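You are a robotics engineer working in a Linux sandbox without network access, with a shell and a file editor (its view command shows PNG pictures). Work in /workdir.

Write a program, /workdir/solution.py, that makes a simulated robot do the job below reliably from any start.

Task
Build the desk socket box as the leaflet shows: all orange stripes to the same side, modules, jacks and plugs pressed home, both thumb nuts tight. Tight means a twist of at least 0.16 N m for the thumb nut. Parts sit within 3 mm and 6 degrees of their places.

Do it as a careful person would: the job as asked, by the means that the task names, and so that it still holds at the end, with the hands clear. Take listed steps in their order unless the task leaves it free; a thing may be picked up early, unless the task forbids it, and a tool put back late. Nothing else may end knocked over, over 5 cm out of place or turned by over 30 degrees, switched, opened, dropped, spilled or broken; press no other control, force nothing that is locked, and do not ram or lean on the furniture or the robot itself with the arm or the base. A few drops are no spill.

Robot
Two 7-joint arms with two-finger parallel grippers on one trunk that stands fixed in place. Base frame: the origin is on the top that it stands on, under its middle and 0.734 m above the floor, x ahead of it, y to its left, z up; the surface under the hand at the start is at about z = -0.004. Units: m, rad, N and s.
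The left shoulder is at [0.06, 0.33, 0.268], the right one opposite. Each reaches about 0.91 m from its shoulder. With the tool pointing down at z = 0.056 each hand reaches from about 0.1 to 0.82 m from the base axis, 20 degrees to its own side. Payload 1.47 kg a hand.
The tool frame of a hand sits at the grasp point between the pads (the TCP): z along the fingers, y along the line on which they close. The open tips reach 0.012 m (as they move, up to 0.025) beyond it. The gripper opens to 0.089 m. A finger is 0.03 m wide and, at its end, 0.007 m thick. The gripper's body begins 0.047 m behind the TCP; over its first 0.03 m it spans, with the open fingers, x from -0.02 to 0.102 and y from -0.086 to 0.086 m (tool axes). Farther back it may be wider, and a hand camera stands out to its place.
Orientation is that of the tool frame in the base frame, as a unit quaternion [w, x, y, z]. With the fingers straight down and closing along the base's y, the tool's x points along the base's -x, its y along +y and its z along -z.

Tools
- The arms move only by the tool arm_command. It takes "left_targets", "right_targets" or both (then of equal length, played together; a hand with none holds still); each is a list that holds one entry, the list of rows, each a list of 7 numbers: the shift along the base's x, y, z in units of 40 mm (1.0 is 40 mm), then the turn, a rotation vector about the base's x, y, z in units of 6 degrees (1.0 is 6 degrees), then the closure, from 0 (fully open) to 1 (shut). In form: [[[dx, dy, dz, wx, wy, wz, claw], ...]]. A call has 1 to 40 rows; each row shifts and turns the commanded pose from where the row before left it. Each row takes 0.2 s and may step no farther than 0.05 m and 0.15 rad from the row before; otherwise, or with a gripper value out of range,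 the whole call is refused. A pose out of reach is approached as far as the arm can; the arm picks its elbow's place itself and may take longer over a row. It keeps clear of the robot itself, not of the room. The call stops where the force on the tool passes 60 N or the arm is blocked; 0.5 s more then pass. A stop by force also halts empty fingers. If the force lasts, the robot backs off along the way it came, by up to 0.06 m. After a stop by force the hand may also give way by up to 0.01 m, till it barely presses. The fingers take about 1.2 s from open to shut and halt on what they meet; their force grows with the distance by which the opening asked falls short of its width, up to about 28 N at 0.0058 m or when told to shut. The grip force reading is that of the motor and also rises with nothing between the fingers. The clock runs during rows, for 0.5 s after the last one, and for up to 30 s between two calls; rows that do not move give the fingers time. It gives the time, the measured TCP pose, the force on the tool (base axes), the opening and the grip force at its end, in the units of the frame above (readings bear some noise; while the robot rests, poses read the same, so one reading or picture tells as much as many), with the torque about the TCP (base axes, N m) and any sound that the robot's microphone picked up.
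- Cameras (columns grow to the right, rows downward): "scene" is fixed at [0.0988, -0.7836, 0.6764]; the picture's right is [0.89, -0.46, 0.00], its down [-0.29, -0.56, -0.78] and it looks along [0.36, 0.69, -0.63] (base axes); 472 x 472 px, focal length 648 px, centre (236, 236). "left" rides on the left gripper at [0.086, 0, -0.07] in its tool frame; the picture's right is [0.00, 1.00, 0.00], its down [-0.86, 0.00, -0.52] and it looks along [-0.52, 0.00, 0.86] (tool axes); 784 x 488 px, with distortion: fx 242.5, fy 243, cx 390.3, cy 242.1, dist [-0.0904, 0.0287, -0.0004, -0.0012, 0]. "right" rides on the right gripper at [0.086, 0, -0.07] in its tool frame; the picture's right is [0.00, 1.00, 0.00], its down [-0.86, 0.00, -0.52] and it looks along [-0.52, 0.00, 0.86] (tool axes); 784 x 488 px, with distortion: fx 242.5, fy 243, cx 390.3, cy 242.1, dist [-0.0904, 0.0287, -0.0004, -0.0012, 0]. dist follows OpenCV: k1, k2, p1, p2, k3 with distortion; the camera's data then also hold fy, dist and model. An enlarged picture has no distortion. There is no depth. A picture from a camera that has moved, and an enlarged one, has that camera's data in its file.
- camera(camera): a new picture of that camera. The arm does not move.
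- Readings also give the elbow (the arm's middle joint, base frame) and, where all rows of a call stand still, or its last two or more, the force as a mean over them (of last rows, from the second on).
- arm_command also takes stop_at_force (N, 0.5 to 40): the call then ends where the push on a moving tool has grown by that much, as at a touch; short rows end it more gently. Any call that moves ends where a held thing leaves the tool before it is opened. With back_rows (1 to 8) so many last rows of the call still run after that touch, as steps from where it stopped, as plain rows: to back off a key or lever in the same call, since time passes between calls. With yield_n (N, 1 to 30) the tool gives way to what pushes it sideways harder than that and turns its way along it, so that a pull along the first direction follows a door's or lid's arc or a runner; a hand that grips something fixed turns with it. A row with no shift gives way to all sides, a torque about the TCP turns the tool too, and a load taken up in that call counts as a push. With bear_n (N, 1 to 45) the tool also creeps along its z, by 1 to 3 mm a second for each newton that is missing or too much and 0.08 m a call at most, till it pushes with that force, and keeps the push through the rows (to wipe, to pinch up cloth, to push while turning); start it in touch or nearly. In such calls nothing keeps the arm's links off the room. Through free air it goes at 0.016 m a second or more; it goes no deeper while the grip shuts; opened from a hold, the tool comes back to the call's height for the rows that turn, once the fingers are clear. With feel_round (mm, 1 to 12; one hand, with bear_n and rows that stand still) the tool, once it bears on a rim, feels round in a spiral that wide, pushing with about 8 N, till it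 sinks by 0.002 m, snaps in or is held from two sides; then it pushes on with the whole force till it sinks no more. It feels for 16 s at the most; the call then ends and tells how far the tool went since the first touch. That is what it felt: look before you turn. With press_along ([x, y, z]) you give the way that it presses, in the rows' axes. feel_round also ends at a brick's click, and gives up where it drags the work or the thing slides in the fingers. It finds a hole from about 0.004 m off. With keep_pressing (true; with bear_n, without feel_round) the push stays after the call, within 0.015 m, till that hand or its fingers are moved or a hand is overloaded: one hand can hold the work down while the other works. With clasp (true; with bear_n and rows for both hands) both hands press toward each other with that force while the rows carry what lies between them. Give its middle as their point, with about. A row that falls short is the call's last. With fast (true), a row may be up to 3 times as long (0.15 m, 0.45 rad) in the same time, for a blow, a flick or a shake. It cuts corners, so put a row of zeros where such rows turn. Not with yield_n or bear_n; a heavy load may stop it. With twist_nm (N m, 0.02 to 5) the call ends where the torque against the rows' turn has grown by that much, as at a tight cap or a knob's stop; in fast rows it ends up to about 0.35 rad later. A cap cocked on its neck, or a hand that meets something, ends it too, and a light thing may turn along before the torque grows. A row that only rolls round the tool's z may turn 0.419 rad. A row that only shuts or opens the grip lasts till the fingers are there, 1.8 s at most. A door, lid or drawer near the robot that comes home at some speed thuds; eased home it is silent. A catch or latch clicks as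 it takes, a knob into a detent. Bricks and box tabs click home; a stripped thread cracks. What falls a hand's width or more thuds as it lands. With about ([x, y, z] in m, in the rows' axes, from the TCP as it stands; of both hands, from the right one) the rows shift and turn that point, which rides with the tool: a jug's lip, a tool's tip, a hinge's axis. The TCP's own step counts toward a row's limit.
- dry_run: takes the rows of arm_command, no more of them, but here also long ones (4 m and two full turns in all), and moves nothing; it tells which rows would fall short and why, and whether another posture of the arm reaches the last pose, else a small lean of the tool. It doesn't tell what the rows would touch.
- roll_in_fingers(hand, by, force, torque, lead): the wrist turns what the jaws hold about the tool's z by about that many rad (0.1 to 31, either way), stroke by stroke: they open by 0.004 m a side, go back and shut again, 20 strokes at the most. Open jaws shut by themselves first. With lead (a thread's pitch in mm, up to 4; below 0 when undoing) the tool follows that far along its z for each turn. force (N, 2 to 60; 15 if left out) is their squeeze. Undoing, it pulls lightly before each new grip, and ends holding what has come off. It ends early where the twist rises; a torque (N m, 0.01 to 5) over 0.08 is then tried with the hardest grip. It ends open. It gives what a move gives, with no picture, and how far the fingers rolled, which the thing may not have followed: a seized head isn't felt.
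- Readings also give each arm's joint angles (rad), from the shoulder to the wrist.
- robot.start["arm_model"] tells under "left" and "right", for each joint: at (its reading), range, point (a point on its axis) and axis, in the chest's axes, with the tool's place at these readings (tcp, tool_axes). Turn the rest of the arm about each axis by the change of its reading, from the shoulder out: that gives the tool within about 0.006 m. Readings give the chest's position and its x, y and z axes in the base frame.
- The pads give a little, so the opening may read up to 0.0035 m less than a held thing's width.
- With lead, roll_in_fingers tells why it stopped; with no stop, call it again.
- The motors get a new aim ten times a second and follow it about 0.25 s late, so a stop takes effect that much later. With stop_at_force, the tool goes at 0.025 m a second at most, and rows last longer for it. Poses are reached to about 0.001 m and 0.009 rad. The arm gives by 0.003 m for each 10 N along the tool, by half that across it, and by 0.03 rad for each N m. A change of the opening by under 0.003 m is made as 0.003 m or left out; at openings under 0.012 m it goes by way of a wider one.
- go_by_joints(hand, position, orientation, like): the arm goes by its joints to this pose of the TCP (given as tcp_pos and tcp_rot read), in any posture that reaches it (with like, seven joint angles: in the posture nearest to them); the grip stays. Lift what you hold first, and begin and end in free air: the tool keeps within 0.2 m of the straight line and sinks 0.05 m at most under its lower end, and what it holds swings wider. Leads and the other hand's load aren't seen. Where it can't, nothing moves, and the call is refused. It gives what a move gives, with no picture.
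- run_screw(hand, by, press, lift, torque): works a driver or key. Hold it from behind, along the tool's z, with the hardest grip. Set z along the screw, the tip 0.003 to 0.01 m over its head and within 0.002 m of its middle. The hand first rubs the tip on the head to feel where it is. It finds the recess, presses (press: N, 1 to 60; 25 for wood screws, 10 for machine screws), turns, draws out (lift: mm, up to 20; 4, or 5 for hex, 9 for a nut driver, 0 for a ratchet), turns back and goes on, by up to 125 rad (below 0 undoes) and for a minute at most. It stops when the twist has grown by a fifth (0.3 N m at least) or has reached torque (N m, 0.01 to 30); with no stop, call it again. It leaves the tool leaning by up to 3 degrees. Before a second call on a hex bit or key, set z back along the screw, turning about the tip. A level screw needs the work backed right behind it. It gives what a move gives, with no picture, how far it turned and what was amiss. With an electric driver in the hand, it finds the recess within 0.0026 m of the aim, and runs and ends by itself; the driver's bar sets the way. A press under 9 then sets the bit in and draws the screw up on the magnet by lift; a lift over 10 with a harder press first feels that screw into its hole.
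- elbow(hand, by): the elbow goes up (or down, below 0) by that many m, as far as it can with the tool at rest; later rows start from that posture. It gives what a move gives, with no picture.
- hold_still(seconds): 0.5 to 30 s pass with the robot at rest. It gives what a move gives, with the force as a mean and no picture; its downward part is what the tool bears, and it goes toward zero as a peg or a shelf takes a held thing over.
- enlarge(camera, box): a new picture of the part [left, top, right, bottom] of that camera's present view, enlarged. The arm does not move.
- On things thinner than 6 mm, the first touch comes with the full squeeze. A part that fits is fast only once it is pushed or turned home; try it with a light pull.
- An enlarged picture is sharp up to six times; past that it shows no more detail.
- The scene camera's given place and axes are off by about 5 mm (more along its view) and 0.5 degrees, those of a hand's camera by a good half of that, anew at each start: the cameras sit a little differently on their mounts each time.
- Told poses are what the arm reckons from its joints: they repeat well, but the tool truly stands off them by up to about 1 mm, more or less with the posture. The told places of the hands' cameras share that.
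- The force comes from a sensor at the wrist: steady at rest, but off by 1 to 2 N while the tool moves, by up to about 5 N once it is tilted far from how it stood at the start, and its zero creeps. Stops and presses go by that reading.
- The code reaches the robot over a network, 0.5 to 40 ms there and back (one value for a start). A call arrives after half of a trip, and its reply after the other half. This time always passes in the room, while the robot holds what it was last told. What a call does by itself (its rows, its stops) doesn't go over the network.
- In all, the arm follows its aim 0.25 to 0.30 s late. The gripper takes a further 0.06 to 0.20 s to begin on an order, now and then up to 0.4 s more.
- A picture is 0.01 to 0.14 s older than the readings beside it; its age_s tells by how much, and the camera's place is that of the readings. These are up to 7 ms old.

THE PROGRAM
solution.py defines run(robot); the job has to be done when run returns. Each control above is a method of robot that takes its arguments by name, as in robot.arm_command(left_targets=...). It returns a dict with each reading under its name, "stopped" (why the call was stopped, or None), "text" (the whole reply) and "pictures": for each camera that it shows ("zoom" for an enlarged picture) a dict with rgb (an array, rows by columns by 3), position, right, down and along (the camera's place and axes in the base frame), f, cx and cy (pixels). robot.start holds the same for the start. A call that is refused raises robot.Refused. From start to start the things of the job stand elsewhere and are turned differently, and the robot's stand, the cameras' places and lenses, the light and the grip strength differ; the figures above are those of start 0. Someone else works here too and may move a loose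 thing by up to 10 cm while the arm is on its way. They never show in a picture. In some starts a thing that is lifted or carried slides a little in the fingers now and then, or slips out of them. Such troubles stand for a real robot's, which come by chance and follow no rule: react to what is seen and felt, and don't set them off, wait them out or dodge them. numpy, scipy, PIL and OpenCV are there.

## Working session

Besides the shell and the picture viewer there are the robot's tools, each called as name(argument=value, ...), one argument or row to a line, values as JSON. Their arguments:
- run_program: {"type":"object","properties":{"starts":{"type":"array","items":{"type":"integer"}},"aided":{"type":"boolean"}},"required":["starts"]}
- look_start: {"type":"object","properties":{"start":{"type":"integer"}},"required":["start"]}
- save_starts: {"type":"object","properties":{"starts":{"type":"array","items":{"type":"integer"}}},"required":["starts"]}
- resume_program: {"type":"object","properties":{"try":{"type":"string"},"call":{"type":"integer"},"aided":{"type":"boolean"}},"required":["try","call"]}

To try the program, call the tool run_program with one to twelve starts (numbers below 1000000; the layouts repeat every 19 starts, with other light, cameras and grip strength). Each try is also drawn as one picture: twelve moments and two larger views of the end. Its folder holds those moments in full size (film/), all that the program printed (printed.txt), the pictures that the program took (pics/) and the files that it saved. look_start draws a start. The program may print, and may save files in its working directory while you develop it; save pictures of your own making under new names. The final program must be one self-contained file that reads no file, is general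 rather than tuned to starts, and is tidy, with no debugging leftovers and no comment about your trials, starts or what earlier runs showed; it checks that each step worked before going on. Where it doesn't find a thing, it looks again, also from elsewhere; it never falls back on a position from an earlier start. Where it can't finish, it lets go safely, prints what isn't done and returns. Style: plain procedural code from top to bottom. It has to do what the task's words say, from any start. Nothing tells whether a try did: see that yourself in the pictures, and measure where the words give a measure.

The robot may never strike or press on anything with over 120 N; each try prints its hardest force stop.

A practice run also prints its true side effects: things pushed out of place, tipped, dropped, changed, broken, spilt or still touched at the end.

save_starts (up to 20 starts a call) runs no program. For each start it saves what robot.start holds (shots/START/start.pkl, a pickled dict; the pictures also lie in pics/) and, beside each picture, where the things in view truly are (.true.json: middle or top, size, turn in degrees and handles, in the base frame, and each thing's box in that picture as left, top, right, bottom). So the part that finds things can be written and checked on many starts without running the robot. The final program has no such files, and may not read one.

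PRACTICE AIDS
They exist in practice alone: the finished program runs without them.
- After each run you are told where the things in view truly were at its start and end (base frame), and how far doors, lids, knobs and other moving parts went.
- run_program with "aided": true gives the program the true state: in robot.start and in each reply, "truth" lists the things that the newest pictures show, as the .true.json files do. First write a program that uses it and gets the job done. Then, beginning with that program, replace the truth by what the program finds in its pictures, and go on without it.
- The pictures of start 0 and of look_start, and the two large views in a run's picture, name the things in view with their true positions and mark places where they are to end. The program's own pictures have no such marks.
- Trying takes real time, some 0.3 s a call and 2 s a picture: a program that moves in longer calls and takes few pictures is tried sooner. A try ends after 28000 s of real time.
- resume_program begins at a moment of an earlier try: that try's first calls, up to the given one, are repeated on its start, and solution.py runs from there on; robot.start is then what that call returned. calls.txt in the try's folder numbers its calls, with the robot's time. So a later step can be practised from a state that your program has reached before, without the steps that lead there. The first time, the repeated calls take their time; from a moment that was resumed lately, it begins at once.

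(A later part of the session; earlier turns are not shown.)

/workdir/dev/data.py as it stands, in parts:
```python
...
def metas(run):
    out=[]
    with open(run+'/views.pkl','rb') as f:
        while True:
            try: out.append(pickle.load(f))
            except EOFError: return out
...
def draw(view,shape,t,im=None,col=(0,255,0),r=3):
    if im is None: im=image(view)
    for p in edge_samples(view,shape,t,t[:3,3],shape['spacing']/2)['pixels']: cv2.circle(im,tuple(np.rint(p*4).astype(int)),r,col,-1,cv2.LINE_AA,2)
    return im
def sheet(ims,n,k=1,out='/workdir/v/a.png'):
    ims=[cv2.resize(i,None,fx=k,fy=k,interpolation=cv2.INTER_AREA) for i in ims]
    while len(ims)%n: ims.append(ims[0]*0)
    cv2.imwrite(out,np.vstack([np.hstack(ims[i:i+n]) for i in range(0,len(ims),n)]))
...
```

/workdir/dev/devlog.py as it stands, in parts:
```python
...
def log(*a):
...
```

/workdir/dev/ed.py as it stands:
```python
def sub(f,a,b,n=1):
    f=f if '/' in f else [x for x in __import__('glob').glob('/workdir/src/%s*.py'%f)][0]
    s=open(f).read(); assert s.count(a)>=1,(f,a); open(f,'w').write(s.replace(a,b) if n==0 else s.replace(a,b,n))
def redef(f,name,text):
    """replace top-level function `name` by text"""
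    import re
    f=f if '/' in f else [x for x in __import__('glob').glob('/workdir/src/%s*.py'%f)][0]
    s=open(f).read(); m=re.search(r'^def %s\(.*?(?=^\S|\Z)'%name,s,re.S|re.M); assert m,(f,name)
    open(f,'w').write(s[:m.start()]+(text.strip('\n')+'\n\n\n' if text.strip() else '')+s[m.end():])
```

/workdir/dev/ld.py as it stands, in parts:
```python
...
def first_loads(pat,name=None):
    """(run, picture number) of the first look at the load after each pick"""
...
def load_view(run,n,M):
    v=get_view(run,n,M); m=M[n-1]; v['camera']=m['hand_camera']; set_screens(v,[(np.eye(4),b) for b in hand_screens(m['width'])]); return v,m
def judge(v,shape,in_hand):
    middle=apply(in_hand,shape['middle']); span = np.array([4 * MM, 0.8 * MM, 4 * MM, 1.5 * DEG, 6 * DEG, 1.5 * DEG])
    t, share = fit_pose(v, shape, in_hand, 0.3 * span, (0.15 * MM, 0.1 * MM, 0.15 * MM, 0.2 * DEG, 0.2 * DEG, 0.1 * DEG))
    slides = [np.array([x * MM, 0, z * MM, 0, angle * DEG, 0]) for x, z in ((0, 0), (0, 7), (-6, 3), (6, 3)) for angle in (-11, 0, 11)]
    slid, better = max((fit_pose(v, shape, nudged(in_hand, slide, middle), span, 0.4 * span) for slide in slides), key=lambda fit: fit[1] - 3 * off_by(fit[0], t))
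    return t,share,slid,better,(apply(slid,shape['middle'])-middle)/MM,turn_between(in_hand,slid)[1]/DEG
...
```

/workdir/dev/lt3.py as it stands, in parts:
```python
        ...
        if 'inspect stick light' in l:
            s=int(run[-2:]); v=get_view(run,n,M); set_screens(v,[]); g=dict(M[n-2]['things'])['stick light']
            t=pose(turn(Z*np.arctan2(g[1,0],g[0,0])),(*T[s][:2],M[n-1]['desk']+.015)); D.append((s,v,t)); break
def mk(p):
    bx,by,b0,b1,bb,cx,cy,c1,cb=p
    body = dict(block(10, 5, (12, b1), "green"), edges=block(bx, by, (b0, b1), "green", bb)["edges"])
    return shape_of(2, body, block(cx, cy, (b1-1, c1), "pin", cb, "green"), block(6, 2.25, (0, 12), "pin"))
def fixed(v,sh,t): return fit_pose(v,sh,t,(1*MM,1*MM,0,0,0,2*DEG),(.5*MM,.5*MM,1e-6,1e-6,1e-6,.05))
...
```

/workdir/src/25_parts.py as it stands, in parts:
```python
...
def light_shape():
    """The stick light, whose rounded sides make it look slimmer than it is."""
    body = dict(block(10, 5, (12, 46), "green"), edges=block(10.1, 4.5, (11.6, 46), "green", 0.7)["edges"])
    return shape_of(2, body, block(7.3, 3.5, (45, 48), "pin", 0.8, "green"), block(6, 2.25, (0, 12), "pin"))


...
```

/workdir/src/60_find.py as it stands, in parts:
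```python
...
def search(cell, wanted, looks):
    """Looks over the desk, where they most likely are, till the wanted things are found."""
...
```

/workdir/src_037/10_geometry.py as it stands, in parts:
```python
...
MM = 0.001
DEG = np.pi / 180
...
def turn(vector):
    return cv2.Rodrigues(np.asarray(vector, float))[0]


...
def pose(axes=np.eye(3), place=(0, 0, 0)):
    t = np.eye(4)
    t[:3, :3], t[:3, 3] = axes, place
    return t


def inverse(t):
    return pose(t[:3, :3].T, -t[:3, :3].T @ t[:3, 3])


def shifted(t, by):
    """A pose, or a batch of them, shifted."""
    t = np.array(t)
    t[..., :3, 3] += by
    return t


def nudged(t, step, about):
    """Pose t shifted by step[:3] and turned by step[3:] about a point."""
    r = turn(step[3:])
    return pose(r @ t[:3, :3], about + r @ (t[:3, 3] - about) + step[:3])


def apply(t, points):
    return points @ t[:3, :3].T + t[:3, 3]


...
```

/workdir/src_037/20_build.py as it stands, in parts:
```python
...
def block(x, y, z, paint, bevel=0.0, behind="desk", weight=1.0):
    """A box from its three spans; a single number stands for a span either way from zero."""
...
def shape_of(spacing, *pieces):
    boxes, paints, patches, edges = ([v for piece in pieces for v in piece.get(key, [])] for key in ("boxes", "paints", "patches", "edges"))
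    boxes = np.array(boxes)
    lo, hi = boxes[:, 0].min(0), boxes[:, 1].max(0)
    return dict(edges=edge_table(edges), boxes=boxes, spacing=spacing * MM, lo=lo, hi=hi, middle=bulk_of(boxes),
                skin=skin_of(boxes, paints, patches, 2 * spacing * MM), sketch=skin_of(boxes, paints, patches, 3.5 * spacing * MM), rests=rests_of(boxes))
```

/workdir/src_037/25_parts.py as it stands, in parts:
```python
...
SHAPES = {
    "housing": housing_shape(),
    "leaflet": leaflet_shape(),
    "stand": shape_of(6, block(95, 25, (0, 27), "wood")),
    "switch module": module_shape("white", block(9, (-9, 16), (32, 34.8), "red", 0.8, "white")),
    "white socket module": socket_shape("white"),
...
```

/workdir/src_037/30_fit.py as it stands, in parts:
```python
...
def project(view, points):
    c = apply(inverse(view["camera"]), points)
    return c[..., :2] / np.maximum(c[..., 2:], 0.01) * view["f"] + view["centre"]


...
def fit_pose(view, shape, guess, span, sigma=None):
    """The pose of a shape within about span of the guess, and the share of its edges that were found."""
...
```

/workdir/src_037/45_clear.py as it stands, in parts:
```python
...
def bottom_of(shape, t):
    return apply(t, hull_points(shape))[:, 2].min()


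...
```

View /workdir/v/a.png

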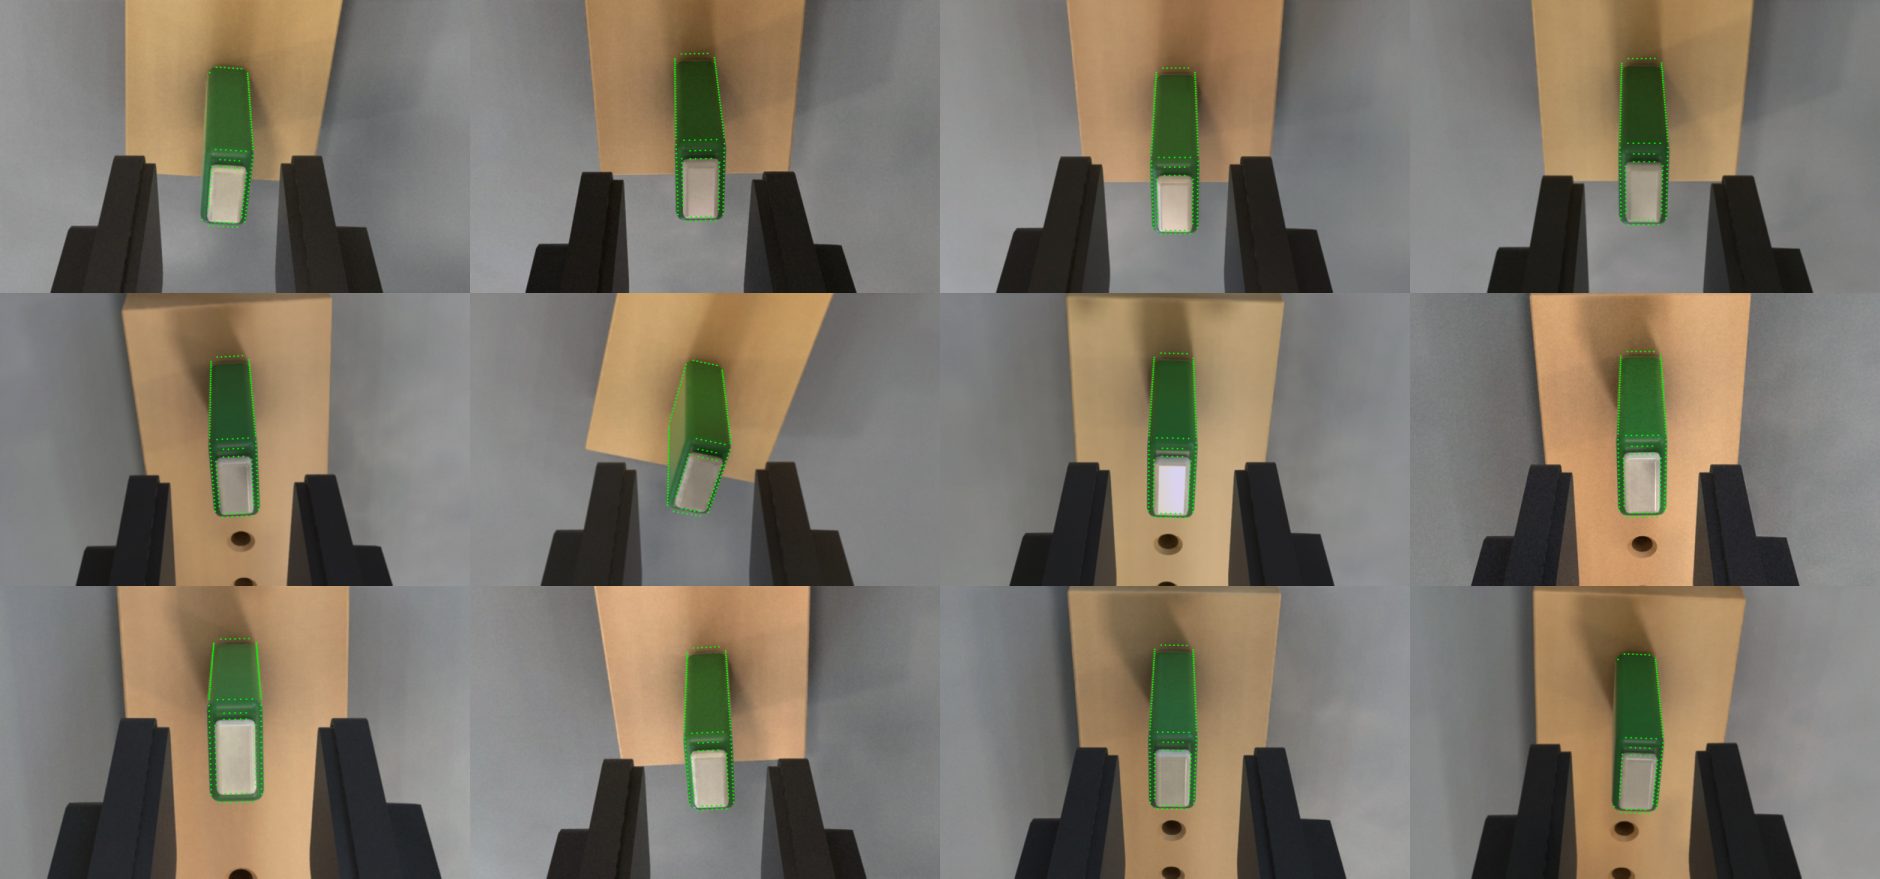

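```bash
cd /workdir && sed -i 's/set_screens(v,\[\])/set_screens(v,[(v["tool"],b) for b in hand_screens(M[n-1]["width"])])/; s/v\["tool"\]/M[n-1]["tool"]/' dev/lt3.py && python3 dev/lt3.py "[10.1,4.5,11.6,46,.7,7.3,3.5,48,.8]" && python3 dev/lt3.py "[10,5,12,46,1.5,7.5,3.8,48,.8]" 1
```

```text
0.5231665815292849
63 0.4685104383186098 [-0.288  0.994 -0.   ]
68 0.4051219491372513 [ 0.447  0.51  -0.   ]
73 0.5405996850858092 [ 0.148 -0.953 -0.   ]
74 0.5074290977930167 [-0.187 -0.222 -0.   ]
0.6414341735705319
0.7546336069101814 [9.4, 5.0, 12.0, 46.0, 2.1, 6.9, 3.8, 47.4, 0.8]
0.7950318477665963 [9.4, 5.0, 12.0, 46.0, 2.4, 6.9, 3.5, 47.7, 0.8]
0.8180010704135429 [9.7, 5.0, 12.3, 46.0, 2.4, 6.9, 3.5, 47.7, 0.8]
0.8233996071781636 [9.7, 5.0, 12.45, 46.0, 2.4, 6.9, 3.65, 47.55, 0.8]
63 0.7969762641810526 [-0.43   0.145 -0.   ]
68 0.31838388974132004 [ 0.576 -0.37   0.   ]
73 0.8894602349540917 [-0.118  0.246 -0.   ]
74 0.9446526407875044 [-0.066  0.191  0.   ]
```

View /workdir/v/a.png

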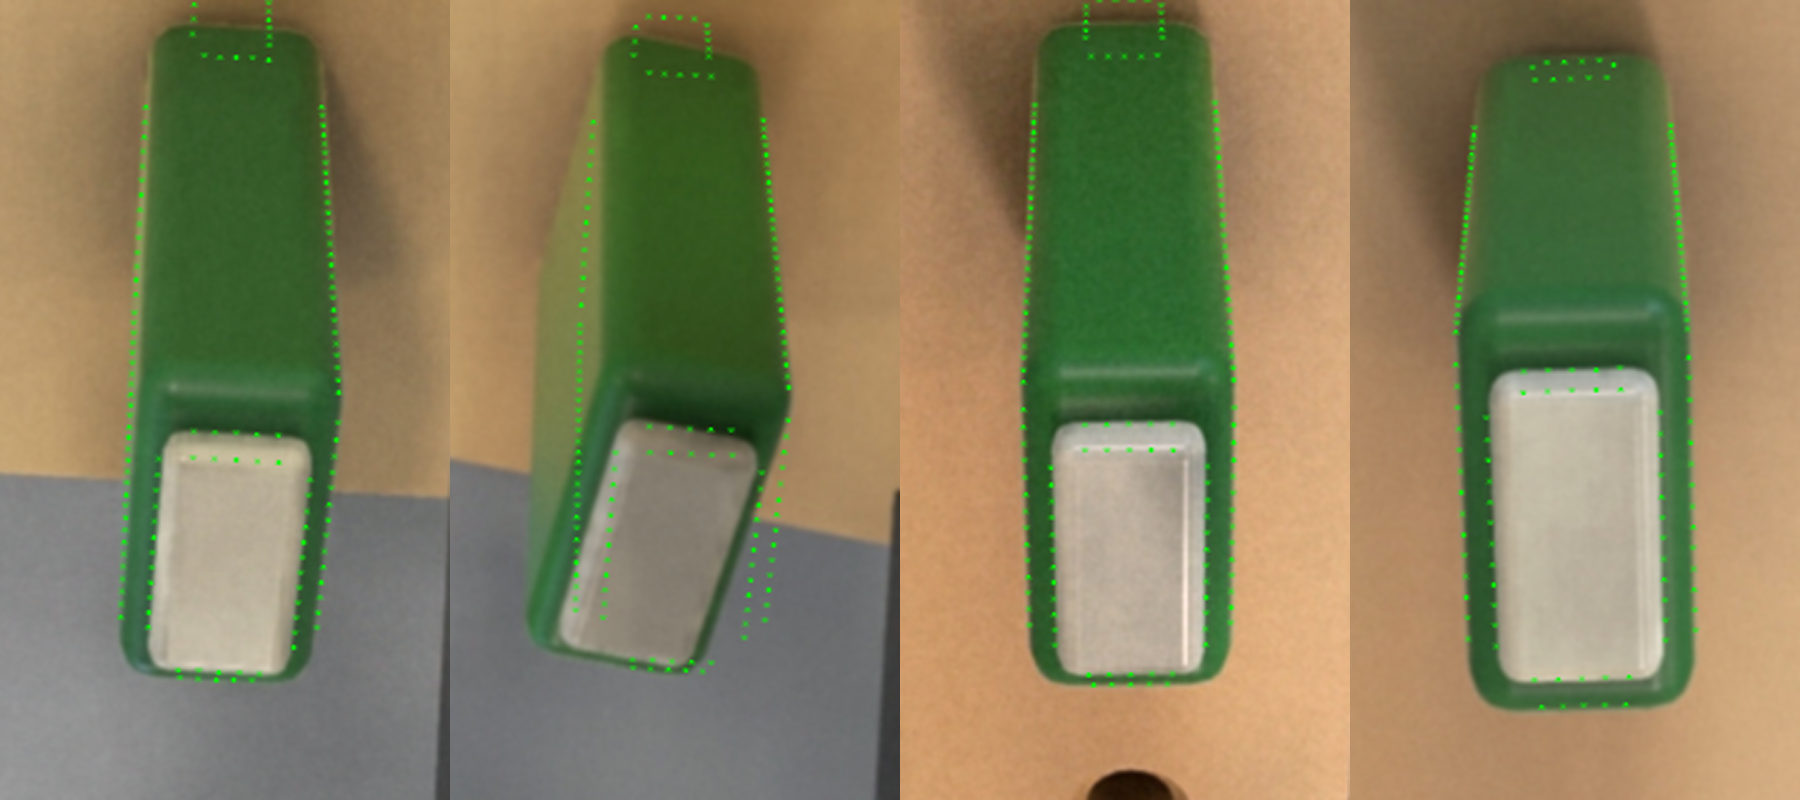

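```bash
cd /workdir && cat > dev/lt4.py <<'EOF'
exec(open('/workdir/dev/lt3.py').read().split("if __name__")[0])
exec(open('/workdir/dev/ld.py').read().split("if __name__")[0].split("\n",1)[1])
YAW={66:-99,79:-106,76:-98,63:-100,64:-106,65:-80,67:-92,68:-85,71:-83,73:-77,74:-104,75:-83}
nom=mk([10,5,12,46,2,7,3.5,48,.8])
D=[(s,v,fixed(v,nom,pose(turn(Z*YAW[s]*DEG),t[:3,3]))[0]) for s,v,t in D]
H=[]
for run,n in first_loads('037','stick light'):
    s=int(run[-2:])
    if any(h[0]==s for h in H): continue
    M=metas(run); v,m=load_view(run,n,M); t=[d[2] for d in D if d[0]==s][0]
    ih=inverse(shifted(m['tool'],-Z*.05))@t; mid=apply(ih,nom['middle']); ih=nudged(ih,np.r_[0,-mid[1],0,np.cross(ih[:3,1]*np.sign(ih[1,1]),Y)],mid)
    H.append((s,v,ih))
def held(v,sh,t): return fit_pose(v,sh,t,(1*MM,.3*MM,0,0,0,0),(.3*MM,.1*MM,1e-6,.003,.003,.002))
for a in sys.argv[1:]:
    sh=mk(eval(a)); print(a)
    o=[]
    for s,v,t in D:
        t1,a1=fixed(v,sh,t); t2,a2=fit_pose(v,sh,t,(3*MM,3*MM,3*MM,8*DEG,8*DEG,5*DEG)); o.append('%.0f/%.0f(%.1f)'%(a1*100,a2*100,(t2-t)[2,3]/MM))
    print('  stand',' '.join(o)); o=[]
    for s,v,t in H:
        t1,a1,t2,a2,d,ang=judge(v,sh,held(v,sh,t)[0]); o.append('%.0f/%.0f(%.1f,%.1f)'%(a1*100,a2*100,d[0],d[2]))
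    print('  held',' '.join(o))
EOF
python3 dev/lt4.py "[10.1,4.5,11.6,46,.7,7.3,3.5,48,.8]" "[10,5,12,46,2,7,3.5,48,.8]" "[10,4.85,12,46,2,7,3.5,47.8,.8]" "[10,4.85,12,46,1.9,7,3.5,47.8,.8]"  "[9.8,4.9,12,46,2,6.9,3.55,47.7,.8]"
```

```text
[10.1,4.5,11.6,46,.7,7.3,3.5,48,.8]
  stand 69/82(1.1) 54/77(1.3) 53/86(4.3) 47/83(6.8) 56/82(5.1) 71/86(-0.0) 45/76(4.0) 53/85(6.2) 61/71(3.5) 44/85(5.9) 58/85(5.3) 78/79(1.2)
  held 80/82(0.7,-0.8) 67/78(-1.0,1.2) 72/68(-0.9,1.3) 74/77(0.8,-1.0) 76/82(-0.2,0.8) 79/80(0.4,-0.6) 73/76(0.8,-1.1) 60/71(0.3,-0.3) 63/68(0.7,0.2) 65/74(-0.7,0.5) 68/71(0.2,-0.1) 77/83(-0.2,0.6)
[10,5,12,46,2,7,3.5,48,.8]
  stand 73/79(-0.3) 77/89(-2.3) 67/76(-2.5) 88/88(-1.8) 69/70(-1.9) 80/90(-0.6) 85/85(-1.6) 84/87(-0.9) 92/93(-1.8) 81/84(-1.0) 83/86(-1.5) 73/83(-0.5)
  held 65/77(1.7,-0.1) 70/74(-0.6,0.5) 63/80(1.8,-0.2) 67/76(2.7,-1.8) 68/74(1.2,1.2) 65/76(0.8,0.2) 69/78(1.3,-1.0) 69/75(1.9,0.1) 87/92(0.1,0.4) 56/72(1.0,0.9) 74/83(1.7,0.2) 69/71(1.9,0.2)
[10,4.85,12,46,2,7,3.5,47.8,.8]
  stand 80/82(0.2) 88/88(0.2) 84/91(0.2) 86/89(0.8) 85/92(-0.1) 74/89(0.4) 84/89(1.4) 86/91(0.7) 89/95(1.2) 88/90(1.3) 83/88(0.6) 68/85(0.4)
  held 66/78(1.7,-0.2) 71/83(1.4,-0.7) 72/79(1.7,0.2) 68/80(2.6,-1.6) 69/79(1.1,1.1) 70/76(1.0,-0.9) 72/81(1.7,-0.9) 71/78(1.8,0.0) 88/92(0.3,0.1) 53/68(1.1,1.1) 76/83(1.9,0.0) 70/70(2.0,-0.0)
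[10,4.85,12,46,1.9,7,3.5,47.8,.8]
  stand 81/79(-0.0) 87/87(-0.1) 84/91(-0.1) 87/87(0.8) 85/92(-0.3) 72/88(0.1) 86/88(1.2) 86/91(0.5) 88/92(1.1) 85/88(0.9) 82/91(0.5) 70/85(0.2)
  held 68/76(0.6,0.1) 78/82(1.3,-0.7) 73/80(1.6,0.2) 59/76(1.8,-1.3) 71/72(0.6,1.1) 62/73(1.2,-0.1) 73/79(2.0,-1.2) 67/83(2.0,-0.8) 88/92(0.0,0.2) 52/67(-1.0,3.4) 77/77(2.0,0.3) 70/70(1.8,0.1)
[9.8,4.9,12,46,2,6.9,3.55,47.7,.8]
  stand 81/79(-0.5) 90/89(-0.4) 89/87(-0.2) 89/89(0.3) 86/86(0.1) 78/88(0.9) 87/87(0.7) 90/87(1.1) 93/97(0.7) 88/89(0.3) 87/90(0.7) 79/81(0.1)
  held 65/79(-0.6,3.0) 70/80(1.0,0.8) 69/74(-1.4,4.1) 71/79(2.2,-0.2) 71/71(0.7,1.9) 67/77(1.0,0.2) 72/78(1.4,-0.3) 69/76(2.4,0.3) 92/90(1.0,-0.4) 53/68(-1.1,4.0) 75/80(2.1,0.4) 73/66(0.2,1.4)
```

```bash
cd /workdir && cat > dev/lt5.py <<'EOF'
exec(open('/workdir/dev/lt4.py').read().split("for a in sys")[0])
sh=mk(eval(sys.argv[1])); ims=[]
for s,v,t in H:
    if s in (63,66,71,79):
        im=draw(v,sh,t,r=1); c=project(v,apply(t,Z*.030)).astype(int); im=im[max(c[1]-170,0):,c[0]-90:c[0]+90][:340]
        ims.append(cv2.resize(im,(450,850),interpolation=cv2.INTER_CUBIC))
sheet(ims,4,1)
EOF
python3 dev/lt5.py "[10,4.9,12,46,2,7,3.5,47.8,.8]"
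```

```text
(no output)
```

View /workdir/v/a.png

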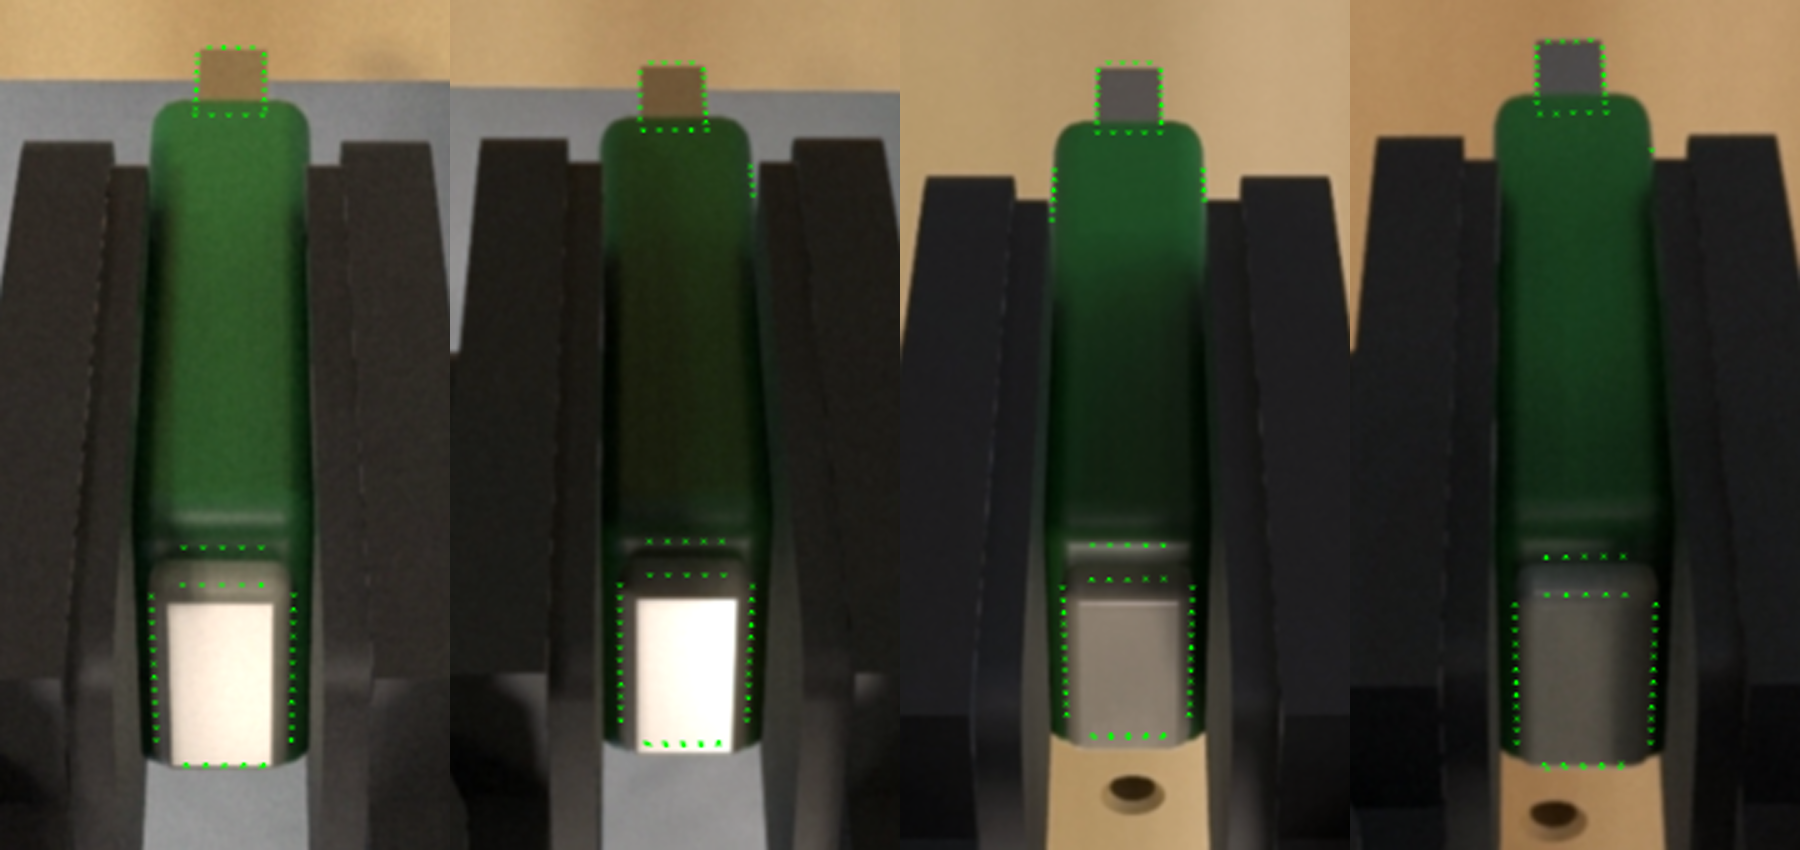

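```bash
cd /workdir && python3 - <<'EOF'
s=open('dev/lt3.py').read()
s=s.replace('edges=block(bx, by, (b0, b1), "green", bb)["edges"])','edges=block(bx, by, (b0, b1), "green", bb)["edges"][:8]+block(bx, by, (b0, b1), "green", 2)["edges"][8:])')
open('dev/lt3.py','w').write(s)
EOF
cat > dev/lt6.py <<'EOF'
exec(open('/workdir/dev/lt4.py').read().split("for a in sys")[0])
def held2(v,sh,t): return fit_pose(v,sh,t,(1*MM,.3*MM,1*MM,0,1.5*DEG,0),(.2*MM,.1*MM,.2*MM,.003,.005,.002))
p=np.array(eval(sys.argv[1]),float)
def sc(p): sh=mk(p); return np.mean([fixed(v,sh,t)[1] for s,v,t in D]+[held2(v,sh,t)[1] for s,v,t in H])
best=sc(p); print(best)
for step in (.4,.2,.2,.1):
    for i in range(len(p)):
        for d in (step,-step):
            q=p.copy(); q[i]+=d; x=sc(q)
            if x>best+.002: best,p=x,q; break
    print(best,p.round(2).tolist())
EOF
python3 dev/lt6.py "[10,4.9,12,46,1,7,3.5,47.8,.8]"; python3 dev/lt4.py "[10,4.9,12,46,1,7,3.5,47.8,.8]"
```

```text
0.7622042439350505
0.781423961022128 [10.0, 4.9, 11.6, 46.4, 1.4, 7.0, 3.5, 47.8, 0.8]
0.8031044590926949 [10.2, 4.9, 11.4, 46.4, 1.2, 7.0, 3.5, 47.8, 0.8]
0.8197069462355193 [10.4, 4.9, 11.4, 46.4, 1.2, 7.0, 3.5, 47.8, 1.0]
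0.830961677076082 [10.4, 4.8, 11.4, 46.4, 1.2, 7.0, 3.5, 47.8, 1.0]
[10,4.9,12,46,1,7,3.5,47.8,.8]
  stand 85/81(-0.9) 83/87(-1.3) 81/86(-1.8) 83/86(-0.4) 84/86(-1.9) 74/83(-2.2) 85/87(0.0) 85/88(-0.3) 86/93(0.2) 87/86(0.2) 87/86(-0.5) 78/78(-1.3)
  held 64/78(1.5,-0.5) 76/78(0.7,-0.9) 65/81(-0.3,0.7) 60/75(1.4,-1.6) 67/73(0.6,0.7) 72/76(0.6,-0.1) 74/78(1.2,-0.8) 77/82(0.9,-1.1) 81/87(-0.3,0.1) 56/68(1.3,-0.1) 74/79(1.3,0.3) 66/79(1.4,-0.6)
```

```bash
cd /workdir && python3 dev/lt4.py "[10.4, 4.8, 11.4, 46.4, 1.2, 7.0, 3.5, 47.8, 1.0]" "[10.2, 4.8, 11.5, 46.2, 1.0, 7.0, 3.5, 48, 1.1]" "[10.1, 4.8, 11.7, 46, .7, 7.0, 3.5, 47.9, 1.1]"
```

```text
[10.4, 4.8, 11.4, 46.4, 1.2, 7.0, 3.5, 47.8, 1.0]
  stand 83/78(0.2) 90/88(0.6) 87/87(-0.0) 89/86(1.6) 86/81(0.2) 78/83(0.2) 86/85(1.1) 89/89(1.4) 90/90(2.1) 88/88(1.4) 88/85(1.1) 81/87(0.6)
  held 82/80(0.7,-0.9) 79/75(0.7,-0.4) 78/86(-1.2,1.4) 69/78(0.8,-0.5) 79/84(-2.2,3.5) 72/82(0.3,-0.7) 78/78(1.7,-1.8) 84/86(0.7,-0.1) 91/93(0.7,-0.8) 66/72(0.3,-0.5) 87/86(0.9,-1.0) 81/81(0.4,-0.4)
[10.2, 4.8, 11.5, 46.2, 1.0, 7.0, 3.5, 48, 1.1]
  stand 83/80(-0.4) 89/89(0.5) 87/86(0.1) 87/85(1.4) 85/88(-0.5) 83/84(0.3) 86/86(0.7) 88/88(1.5) 88/87(1.8) 87/88(1.2) 85/83(1.5) 78/82(0.4)
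  held 75/79(-1.5,1.7) 77/83(0.8,-0.6) 76/81(-1.5,1.8) 68/81(1.0,-1.0) 79/82(-0.5,1.5) 73/77(0.1,-0.3) 77/80(1.1,-1.0) 76/84(0.6,-0.4) 87/89(0.6,-0.7) 66/72(-1.0,1.0) 77/83(1.0,-0.7) 73/82(0.1,0.5)
[10.1, 4.8, 11.7, 46, .7, 7.0, 3.5, 47.9, 1.1]
  stand 81/85(-0.1) 87/87(0.6) 86/86(0.2) 84/85(1.5) 84/85(-0.3) 81/74(0.6) 82/87(0.6) 88/90(0.5) 91/90(1.8) 80/84(1.7) 85/81(1.7) 69/81(0.7)
  held 72/80(-1.1,1.3) 72/83(0.9,-0.7) 70/81(-1.3,1.7) 66/82(1.3,-1.4) 71/82(-1.4,2.5) 69/75(0.1,-0.6) 72/82(1.2,-1.3) 76/86(0.9,-0.8) 87/91(0.7,-0.9) 70/72(0.5,-0.2) 78/83(-0.3,0.6) 70/82(0.4,0.2)
```

```bash
cd /workdir && python3 - <<'EOF'
exec(open('/workdir/dev/ed.py').read())
redef('25','light_shape','''def light_shape():
    """The stick light, whose upright edges are rounder than the others."""
    edges = [block(10.4, 4.85, (11.4, 46.4), "green", bevel)["edges"] for bevel in (1.2, 2)]
    body = dict(block(10, 5, (12, 46), "green"), edges=edges[0][:8] + edges[1][8:])
    return shape_of(2, body, block(7, 3.5, (45.4, 47.9), "pin", 1, "green"), block(6, 2.25, (0, 12), "pin"))
''')
EOF
cat > dev/bias.py <<'EOF'
exec(open('/workdir/dev/ld.py').read().split("if __name__")[0])
out={}; C={}
for run,n in first_loads(sys.argv[1]):
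    if run not in C: C={run:(metas(run),open(run+'/log.txt').read().split('\n'))}
    M,L=C[run]; m=M[n-1]
    if not m['held']: continue
    i=[k for k,l in enumerate(L) if re.search(r' picture %d '%n,l)][0]
    t=m['tool']@m['in_hand']; up=abs(t[2,2])>.9
    out.setdefault(m['held'].split()[-1]+(' up' if up else ' flat'),[]).append(((bottom_of(SHAPES[m['held']],t)-m['desk']-.05)/MM,'SLID' in L[i+2]))
for k,o in sorted(out.items()):
    a=np.array(o); print(k,len(o),'dz mean %.1f sd %.1f min %.1f max %.1f; slid %d, their dz'%(a[:,0].mean(),a[:,0].std(),a[:,0].min(),a[:,0].max(),a[:,1].sum()),a[a[:,1]>0,0].round(1))
EOF
python3 dev/bias.py 037; grep -h -B1 SLID runs/037*/log.txt | grep "load .* jack" | sed -E 's/ +/ /g; s/([0-9]\.[0-9][0-9])[0-9]*/\1/g; s/\[[^]]*\] \[[^]]*\] or/or/' | cut -d' ' -f3- | head -40; grep -n RESTING src/*.py | head -3
```

```text
adaptor flat 22 dz mean 0.1 sd 1.0 min -1.6 max 1.9; slid 1, their dz [0.8]
adaptor up 1 dz mean 0.3 sd 0.0 min 0.3 max 0.3; slid 1, their dz [0.3]
cap up 31 dz mean -0.5 sd 0.6 min -1.6 max 0.7; slid 1, their dz [-0.7]
charger flat 22 dz mean 0.1 sd 0.5 min -0.6 max 1.1; slid 2, their dz [-0.6  0.7]
jack flat 71 dz mean -0.4 sd 0.9 min -2.1 max 1.7; slid 20, their dz [-0.2  1.   0.8 -1.6 -0.7 -1.2  0.4 -0.5  0.5  1.7  0.2  0.7  0.4 -1.2 -1.5 -1.4 -0.7 -1.1 -1.8 -0.7]
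jack up 49 dz mean -0.3 sd 0.6 min -2.2 max 0.8; slid 5, their dz [-0.1 -1.5 -0.1  0.2 -0.4]
light up 13 dz mean 16.7 sd 5.0 min 2.5 max 22.2; slid 7, their dz [18.5 19.1 17.4 22.2  2.5 21.8 20.8]
module up 81 dz mean -0.0 sd 0.6 min -1.6 max 1.0; slid 1, their dz [-0.4]
nut flat 1 dz mean 0.6 sd 0.0 min 0.6 max 0.6; slid 1, their dz [0.6]
nut up 31 dz mean -1.4 sd 7.8 min -44.0 max 1.2; slid 0, their dz []
load yellow jack 0.57 or 0.87 [-1.73 0.05 1.13 ] 1.09
load red jack 0.43 or 0.69 [ 0.69 0.80 -0.52] -0.25
load red jack 0.45 or 0.87 [-1.05 0.05 -0.25] 0.29
load red jack 0.53 or 0.70 [-0.27 -0.14 0.10] -0.92
load red jack 0.78 or 0.96 [-0.46 0.08 1.21] -1.51
load yellow jack 0.72 or 0.90 [-0.46 0.03 1.19] 0.74
load red jack 0.73 or 0.99 [ 1.71 -0.20 -1.86 ] 0.59
load green jack 0.73 or 1.0 [-0.77 0. 3.06] 7.08
load red jack 0.37 or 0.82 [ 1.44 0.09 -2.4 ] -8.08
load red jack 0.42 or 0.92 [-0.06 -0.02 2.58] 2.32
load green jack 0.64 or 0.97 [-0.93 -0.00 2.04] 5.49
load purple jack 0.75 or 0.97 [-1.67 0.01 3.73] 9.20
load red jack 0.64 or 0.97 [-1.54 -0.00 4.23] 9.42
load green jack 0.33 or 1.0 [-1.26 0.02 2.26] 4.89
load purple jack 0.53 or 0.75 [ 0.03 -0.67 -0.33 ] 0.31
load red jack 0.54 or 0.79 [ 1.83 0.24 -1.74] 1.38
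load yellow jack 0.54 or 1.0 [ 0.33 -0.28 0.74] -0.46
load yellow jack 0.69 or 0.87 [-0.7 0.06 1.11] 1.57
load purple jack 0.40 or 0.67 [0.36 0.04 0.25] 2.71
load yellow jack 0.66 or 0.94 [-1.56 -0.07 6.51] 11.89
load red jack 0.78 or 0.99 [-0.05 0.03 0.55] -1.28
load yellow jack 0.69 or 0.92 [-1.48 -0.06 1.35] 0.80
load green jack 0.58 or 1.0 [-0.57 -0.14 2.52] 12.57
load purple jack 0.44 or 0.82 [0.82 0.03 1.74 ] -1.46
load red jack 0.32 or 0.87 [ 0.16 -0.04 2.28] 0.96
load yellow jack 0.58 or 0.79 [-1.46 0.07 1.13] 1.20
load green jack 0.52 or 0.74 [ 1.08 -0.33 -1.64] -0.16
load green jack 0.62 or 0.92 [0.65 0.03 1.00] -0.09
load purple jack 0.39 or 0.59 [ 0.40 0.69 -0.44] 1.00
load yellow jack 0.69 or 0.85 [ 0.73 0.02 -1.61] 0.96
load purple jack 0.63 or 0.80 [ 0.53 0.10 -1.78] 0.39
load red jack 0.45 or 0.74 [ 0.78 0.73 -1.49] -0.29
src/60_find.py:6:RESTING = np.array([10 * MM, 10 * MM, 0.7 * MM, 0.7 * DEG, 0.7 * DEG, 20 * DEG])  # how free a pose on the desk is
src/60_find.py:75:    t, share = fit_pose(view, shape, guess, span, np.maximum(RESTING, span))
```

```bash
cd /workdir && dev/T 037_start65 868 960 160; echo; dev/T 037_start65 1495 1580 160; echo; dev/T 037_start67 755 775 160; dev/T 037_start67 1440 1460 160; echo; dev/T 037_start76 130 200 140
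```

```text
873.2 inspect thumb nut -> thumb nut 0.75 0.75 0.75 [-0.04 0.02 -0.07] [0.63 0.08 -0.03] {p125,126}
879.7 gripped thumb nut 24.9 of 24.2 off [0.14 0.35 0.21] [0.31 0.06 -0.03] [-0.3 0.1 0.4] 27.7
881.1 >> stopped in row 4: the held thing left the tool
881.1 SETBACK the thumb nut slipped out of the fingers
883.6 ===== thumb nut
883.6 plan thumb nut 9.02 direct inf here 3.25 there 1.69
889.7 inspect thumb nut -> thumb nut 0.77 0.77 0.77 [0.18 -0.03 0.17] [-0.11 0.09 0.27] {p127,128}
895.1 gripped thumb nut 23.6 of 24.2 off [-0.03 0.32 0.42] [-0.12 0.26 -0.20] [-0.8 0.3 0.9] 27.7
896.0 >> right hand out of reach, approached as far as the arm can: row 2 (row 2: the arm would meet the robot's body; short by 0.01 m and 0.0 rad)
896.0 load thumb nut 0.68 [0.05 -0.01 0.05] [0.04 0.04 -0.01] or 0.68 [0.07 -0.02 0.02] 0.11 {p129}
896.9 >> right hand out of reach, approached as far as the arm can: row 1 (row 1: the arm would meet the robot's body; short by 0.03 m and 0.0 rad)
896.9 SETBACK the right arm didn't arrive: None
898.6 >> right hand out of reach, approached as far as the arm can: row 1 (row 1: the arm would meet the robot's body; short by 0.00 m and 0.0 rad)
907.4 load thumb nut 0.68 [-0.00 0.00 -0.00] [0.05 0.02 -0.01] or 0.75 [-0.31 -0.03 0.17] -0.47 {p130}
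911.5 >> stopped in row 14 TOUCH {p131}
911.5 put down thumb nut 2.18 [-0.7 0.1 0.5]
913.7 ===== thumb nut
913.7 search ['thumb nut'] [0.439 -0.285 0.012]
916.6 on top thumb nut 0.04 0.0 True {p132}
916.6 on top thumb nut 0.04 0.0 True
916.6 on top thumb nut 0.04 0.0 True
916.6 on top thumb nut 0.04 0.0 True
916.6 on top thumb nut 0.05 0.23 True
916.6 on top thumb nut 0.05 0.23 True
916.6 on top thumb nut 0.05 0.23 True
916.6 on top thumb nut 0.05 0.23 True
916.6 on top thumb nut 0.04 0.0 True
916.6 on top thumb nut 0.04 0.0 True
916.6 on top thumb nut 0.04 0.0 True
916.6 on top thumb nut 0.04 0.0 True
916.6 on top thumb nut 0.05 0.15 True
916.6 on top thumb nut 0.05 0.15 True
916.6 on top thumb nut 0.05 0.15 True
916.6 on top thumb nut 0.05 0.15 True
916.6 on top thumb nut 0.04 0.0 True
916.6 on top thumb nut 0.04 0.0 True
916.6 on top thumb nut 0.04 0.0 True
916.6 on top thumb nut 0.04 0.0 True
916.6 on top thumb nut 0.05 0.18 True
916.6 on top thumb nut 0.05 0.18 True
916.6 on top thumb nut 0.05 0.18 True
916.6 on top thumb nut 0.05 0.18 True
916.6 plan thumb nut 3.28 direct 3.28 here 1.43 there 1.69
926.0 inspect thumb nut -> thumb nut 0.89 0.89 0.89 [0.37 0.03 0.14] [0.58 0.02 -0.06] {p133,134}
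931.8 gripped thumb nut 24.9 of 24.2 off [0.59 0.00 0.33] [-0.11 -0.04 -0.08] [-0.5 0.2 0.6] 27.7
933.1 >> stopped in row 4: the held thing left the tool
933.1 SETBACK the thumb nut slipped out of the fingers
935.7 ===== thumb nut
935.7 plan thumb nut 7.60 direct inf here 1.43 there 1.69
946.1 inspect thumb nut -> thumb nut 0.88 0.88 0.88 [-0.27 -0.82 0.18] [0.19 -1.10 5.35] {p135,136}
951.7 gripped thumb nut 25.3 of 24.2 off [0.53 -0.02 0.41] [-0.16 0.12 0.11] [0.2 0.1 0.4] 27.4
953.0 load thumb nut 0.66 [0.26 0.00 0.28] [0.01 -0.01 -0.] or 0.91 [-0.03 0.19 -0.14] -9.33 {p137}
953.0 SLID
959.4 load thumb nut 0.88 [0.00 0.01 0.01] [0.00 0.00 0.] or 0.88 [-0.01 0.01 0.17] 1.07 {p138}

1496.2 pressed [-0.3 0.1 -3.] [-2. -1.2 10.8] 0.0 [-1.10 -1.07 -9.] 1.52
1497.6 pressed [-0.4 0.1 -3.6] [-1.9 -0.5 16.1] 0.0 [-2.35 -2.48 -13.5] 3.40
1498.9 pressed [-0.8 0.2 -4.5] [-1.8 -2.5 23.7] 0.0 [-3.45 -3.54 -18.] 4.91
1500.2 >> heard: snap
1500.2 pressed [-0.8 -0.8 -8.6] [0.4 0.8 21.6] 0.0 [-4.10 -5.70 -22.5] 7.02
1503.4 >> stopped in row 7 TOUCH
1503.4 press touch [0.31 -0.00 0.21] [-0.1 -0.4 0.7]
1505.3 ===== adaptor
1505.3 plan adaptor 6.69 direct 6.69 here 0.21 there 0.09
1516.4 inspect adaptor -> adaptor 0.81 0.81 0.81 [0.41 -0.14 -0.77] [-0.13 -1.13 0.23] {p173,174}
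1521.9 gripped adaptor 40.1 of 40.0 off [0.17 0.01 -0.13] [0.31 0.19 -0.26] [-2. 0.6 1.] 26.8
1523.3 >> stopped in row 4: the held thing left the tool
1523.3 SETBACK the adaptor slipped out of the fingers
1525.8 ===== adaptor
1525.8 search ['adaptor'] [0.439 -0.585 0.012]
1527.9 plan adaptor 7.15 direct 7.15 here 0.19 there 0.09 {p175}
1536.8 inspect adaptor -> adaptor 0.86 0.86 0.86 [0.40 -0.27 0.13] [-0.05 0.01 0.07] {p176,177}
1541.9 gripped adaptor 40.1 of 40.0 off [-0.65 -0.55 0.2] [-0.09 -0.26 -0.26] [-1.2 0. 0.9] 27.4
1543.3 load adaptor 0.79 [0.30 0.01 0.29] [-0.01 -0.30 0.00] or 0.85 [0.06 0.00 0.29] -0.90 {p178}
1544.5 >> stopped in row 1: the held thing left the tool
1544.5 SETBACK the adaptor slipped out of the fingers
1545.9 >> stopped in row 1: the held thing left the tool
1549.2 housing [297.51 -109.94 -1.90] [-0.13 0.18 -79.78] 0.84 {p179}
1549.2 housing [297.47 -109.86 -1.92] [-0.13 0.18 -79.79] 0.85 {p180}
1549.2 in seat adaptor 0.02
1549.2 on top adaptor 0.04 0.23 True
1549.2 on top adaptor 0.04 0.23 True
1549.2 on top adaptor 0.04 0.19 True
1549.2 on top adaptor 0.04 0.19 True
1549.2 on top adaptor 0.05 0.21 False
1549.2 on top adaptor 0.05 0.21 False
1549.2 on top adaptor 0.05 0.12 False
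1549.2 on top adaptor 0.05 0.12 False
1549.2 search ['adaptor'] [0.439 -0.585 0.013]
1560.9 in seat adaptor 0.0 {p181}
1560.9 FOUND [('housing', 1.0), ('leaflet', 0.0), ('stand', 0.85), ('switch module', 0.5), ('white socket module', 0.5), ('red socket module', 0.5), ('charging 
1563.5 ===== adaptor
1563.5 plan adaptor 8.55 direct inf here 0.09 there 0.09
1570.9 inspect adaptor -> adaptor 0.79 0.79 0.79 [0.46 -0.74 0.58] [0.39 0.32 0.27] {p182,183}
1576.7 gripped adaptor 30.0 of 30.0 off [0.14 -0.58 -0.63] [0.05 0.04 -0.09] [-1. 0. 1.] 27.7
1578.0 load adaptor 0.77 [0.04 0.04 -0.03] [0.18 0.03 -0.06] or 0.96 [0.49 0.04 1.42] 0.57 {p184}
1578.0 SLID

757.2 >> stopped in row 15 TOUCH
757.2 put down end cap -0.75 [-0.1 -0.2 0.1]
759.5 plan end cap 0.86 direct 0.86 here 0.10 there 0.72
763.5 inspect end cap -> end cap 0.96 0.96 0.96 [0.10 0.02 0.08] [-0.10 0.22 0.09] {p108,109}
770.4 gripped end cap 65.9 of 65.8 off [0.30 0.19 0.19] [0.31 0.22 0.04] [-0.2 -0.4 0.] 27.8
772.0 >> stopped in row 4: the held thing left the tool
772.0 SETBACK the end cap slipped out of the fingers
774.6 ===== end cap
774.6 plan end cap 0.86 direct 0.86 here 0.10 there 0.72
1445.5 inspect adaptor -> adaptor 0.81 0.81 0.81 [-0.13 0.12 0.51] [-0.02 0.27 -0.14] {p170,171}
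1450.7 gripped adaptor 40.0 of 40.0 off [-0.45 -0.84 1.12] [0.09 0.00 -0.03] [0. -0.2 -1.] 28.1
1452.0 load adaptor 0.74 [0.26 -0.00 -0.03] [-0.01 -0.41 -0.03] or 0.77 [0.22 0.01 -0.17] -0.91 {p172}
1458.8 >> stopped: the held thing left the tool
1458.8 SETBACK the adaptor slipped out of the fingers

137.8 seat seen 0.89 [-0.22 1.56 1.11] -0.09 {p26}
148.2 slid 0.07 [-10. -3.8 5.2] 0.01
152.7 housing [414.77 -180.93 -5.48] [0.00 -0.00 159.86] 0.29 {p27}
154.2 housing [414.66 -180.79 -5.49] [0.00 -0.04 159.83] 0.29 {p28}
155.7 housing [413.61 -180.58 -3.27] [0.01 -0.03 160.13] 0.29 {p29}
157.2 housing [412.53 -180.64 -5.01] [-0. 0. 160.09] 0.28 {p30}
157.2 SETBACK the housing isn't where it seemed to be
158.8 search ['housing'] [0.291 -0.135 0.011]
161.4 housing [276.39 -133.88 -2.96] [0.29 -0.18 167.01] 0.88 {p31,32}
162.9 housing [276.84 -133.95 -2.91] [0.17 -0.17 166.98] 0.87 {p33}
162.9 FOUND [('housing', 1.0), ('leaflet', 0.0), ('stand', 0.93), ('switch module', 0.89), ('white socket module', 0.8), ('red socket module
169.5 slide [0.02 0. 0. 0. 0. -0.20] []
178.7 seat seen 0.99 [1.68 -0.73 -0.12] 0.12 {p34}
186.4 slid 0.06 [-8.3 4. 4.] 0.00
192.2 housing [380.62 -161.89 -3.20] [-0.22 -0.07 161.13] 0.53 {p35}
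194.6 housing [289.61 -131.07 -3.55] [-0.04 0.00 161.42] 0.86 {p36}
196.9 housing [289.73 -131.31 -3.39] [0.00 0.00 161.43] 0.85 {p37}
196.9 FOUND [('housing', 1.0), ('leaflet', 0.0), ('stand', 0.93), ('switch module', 0.89), ('white socket module', 0.91), ('red socket modul
```

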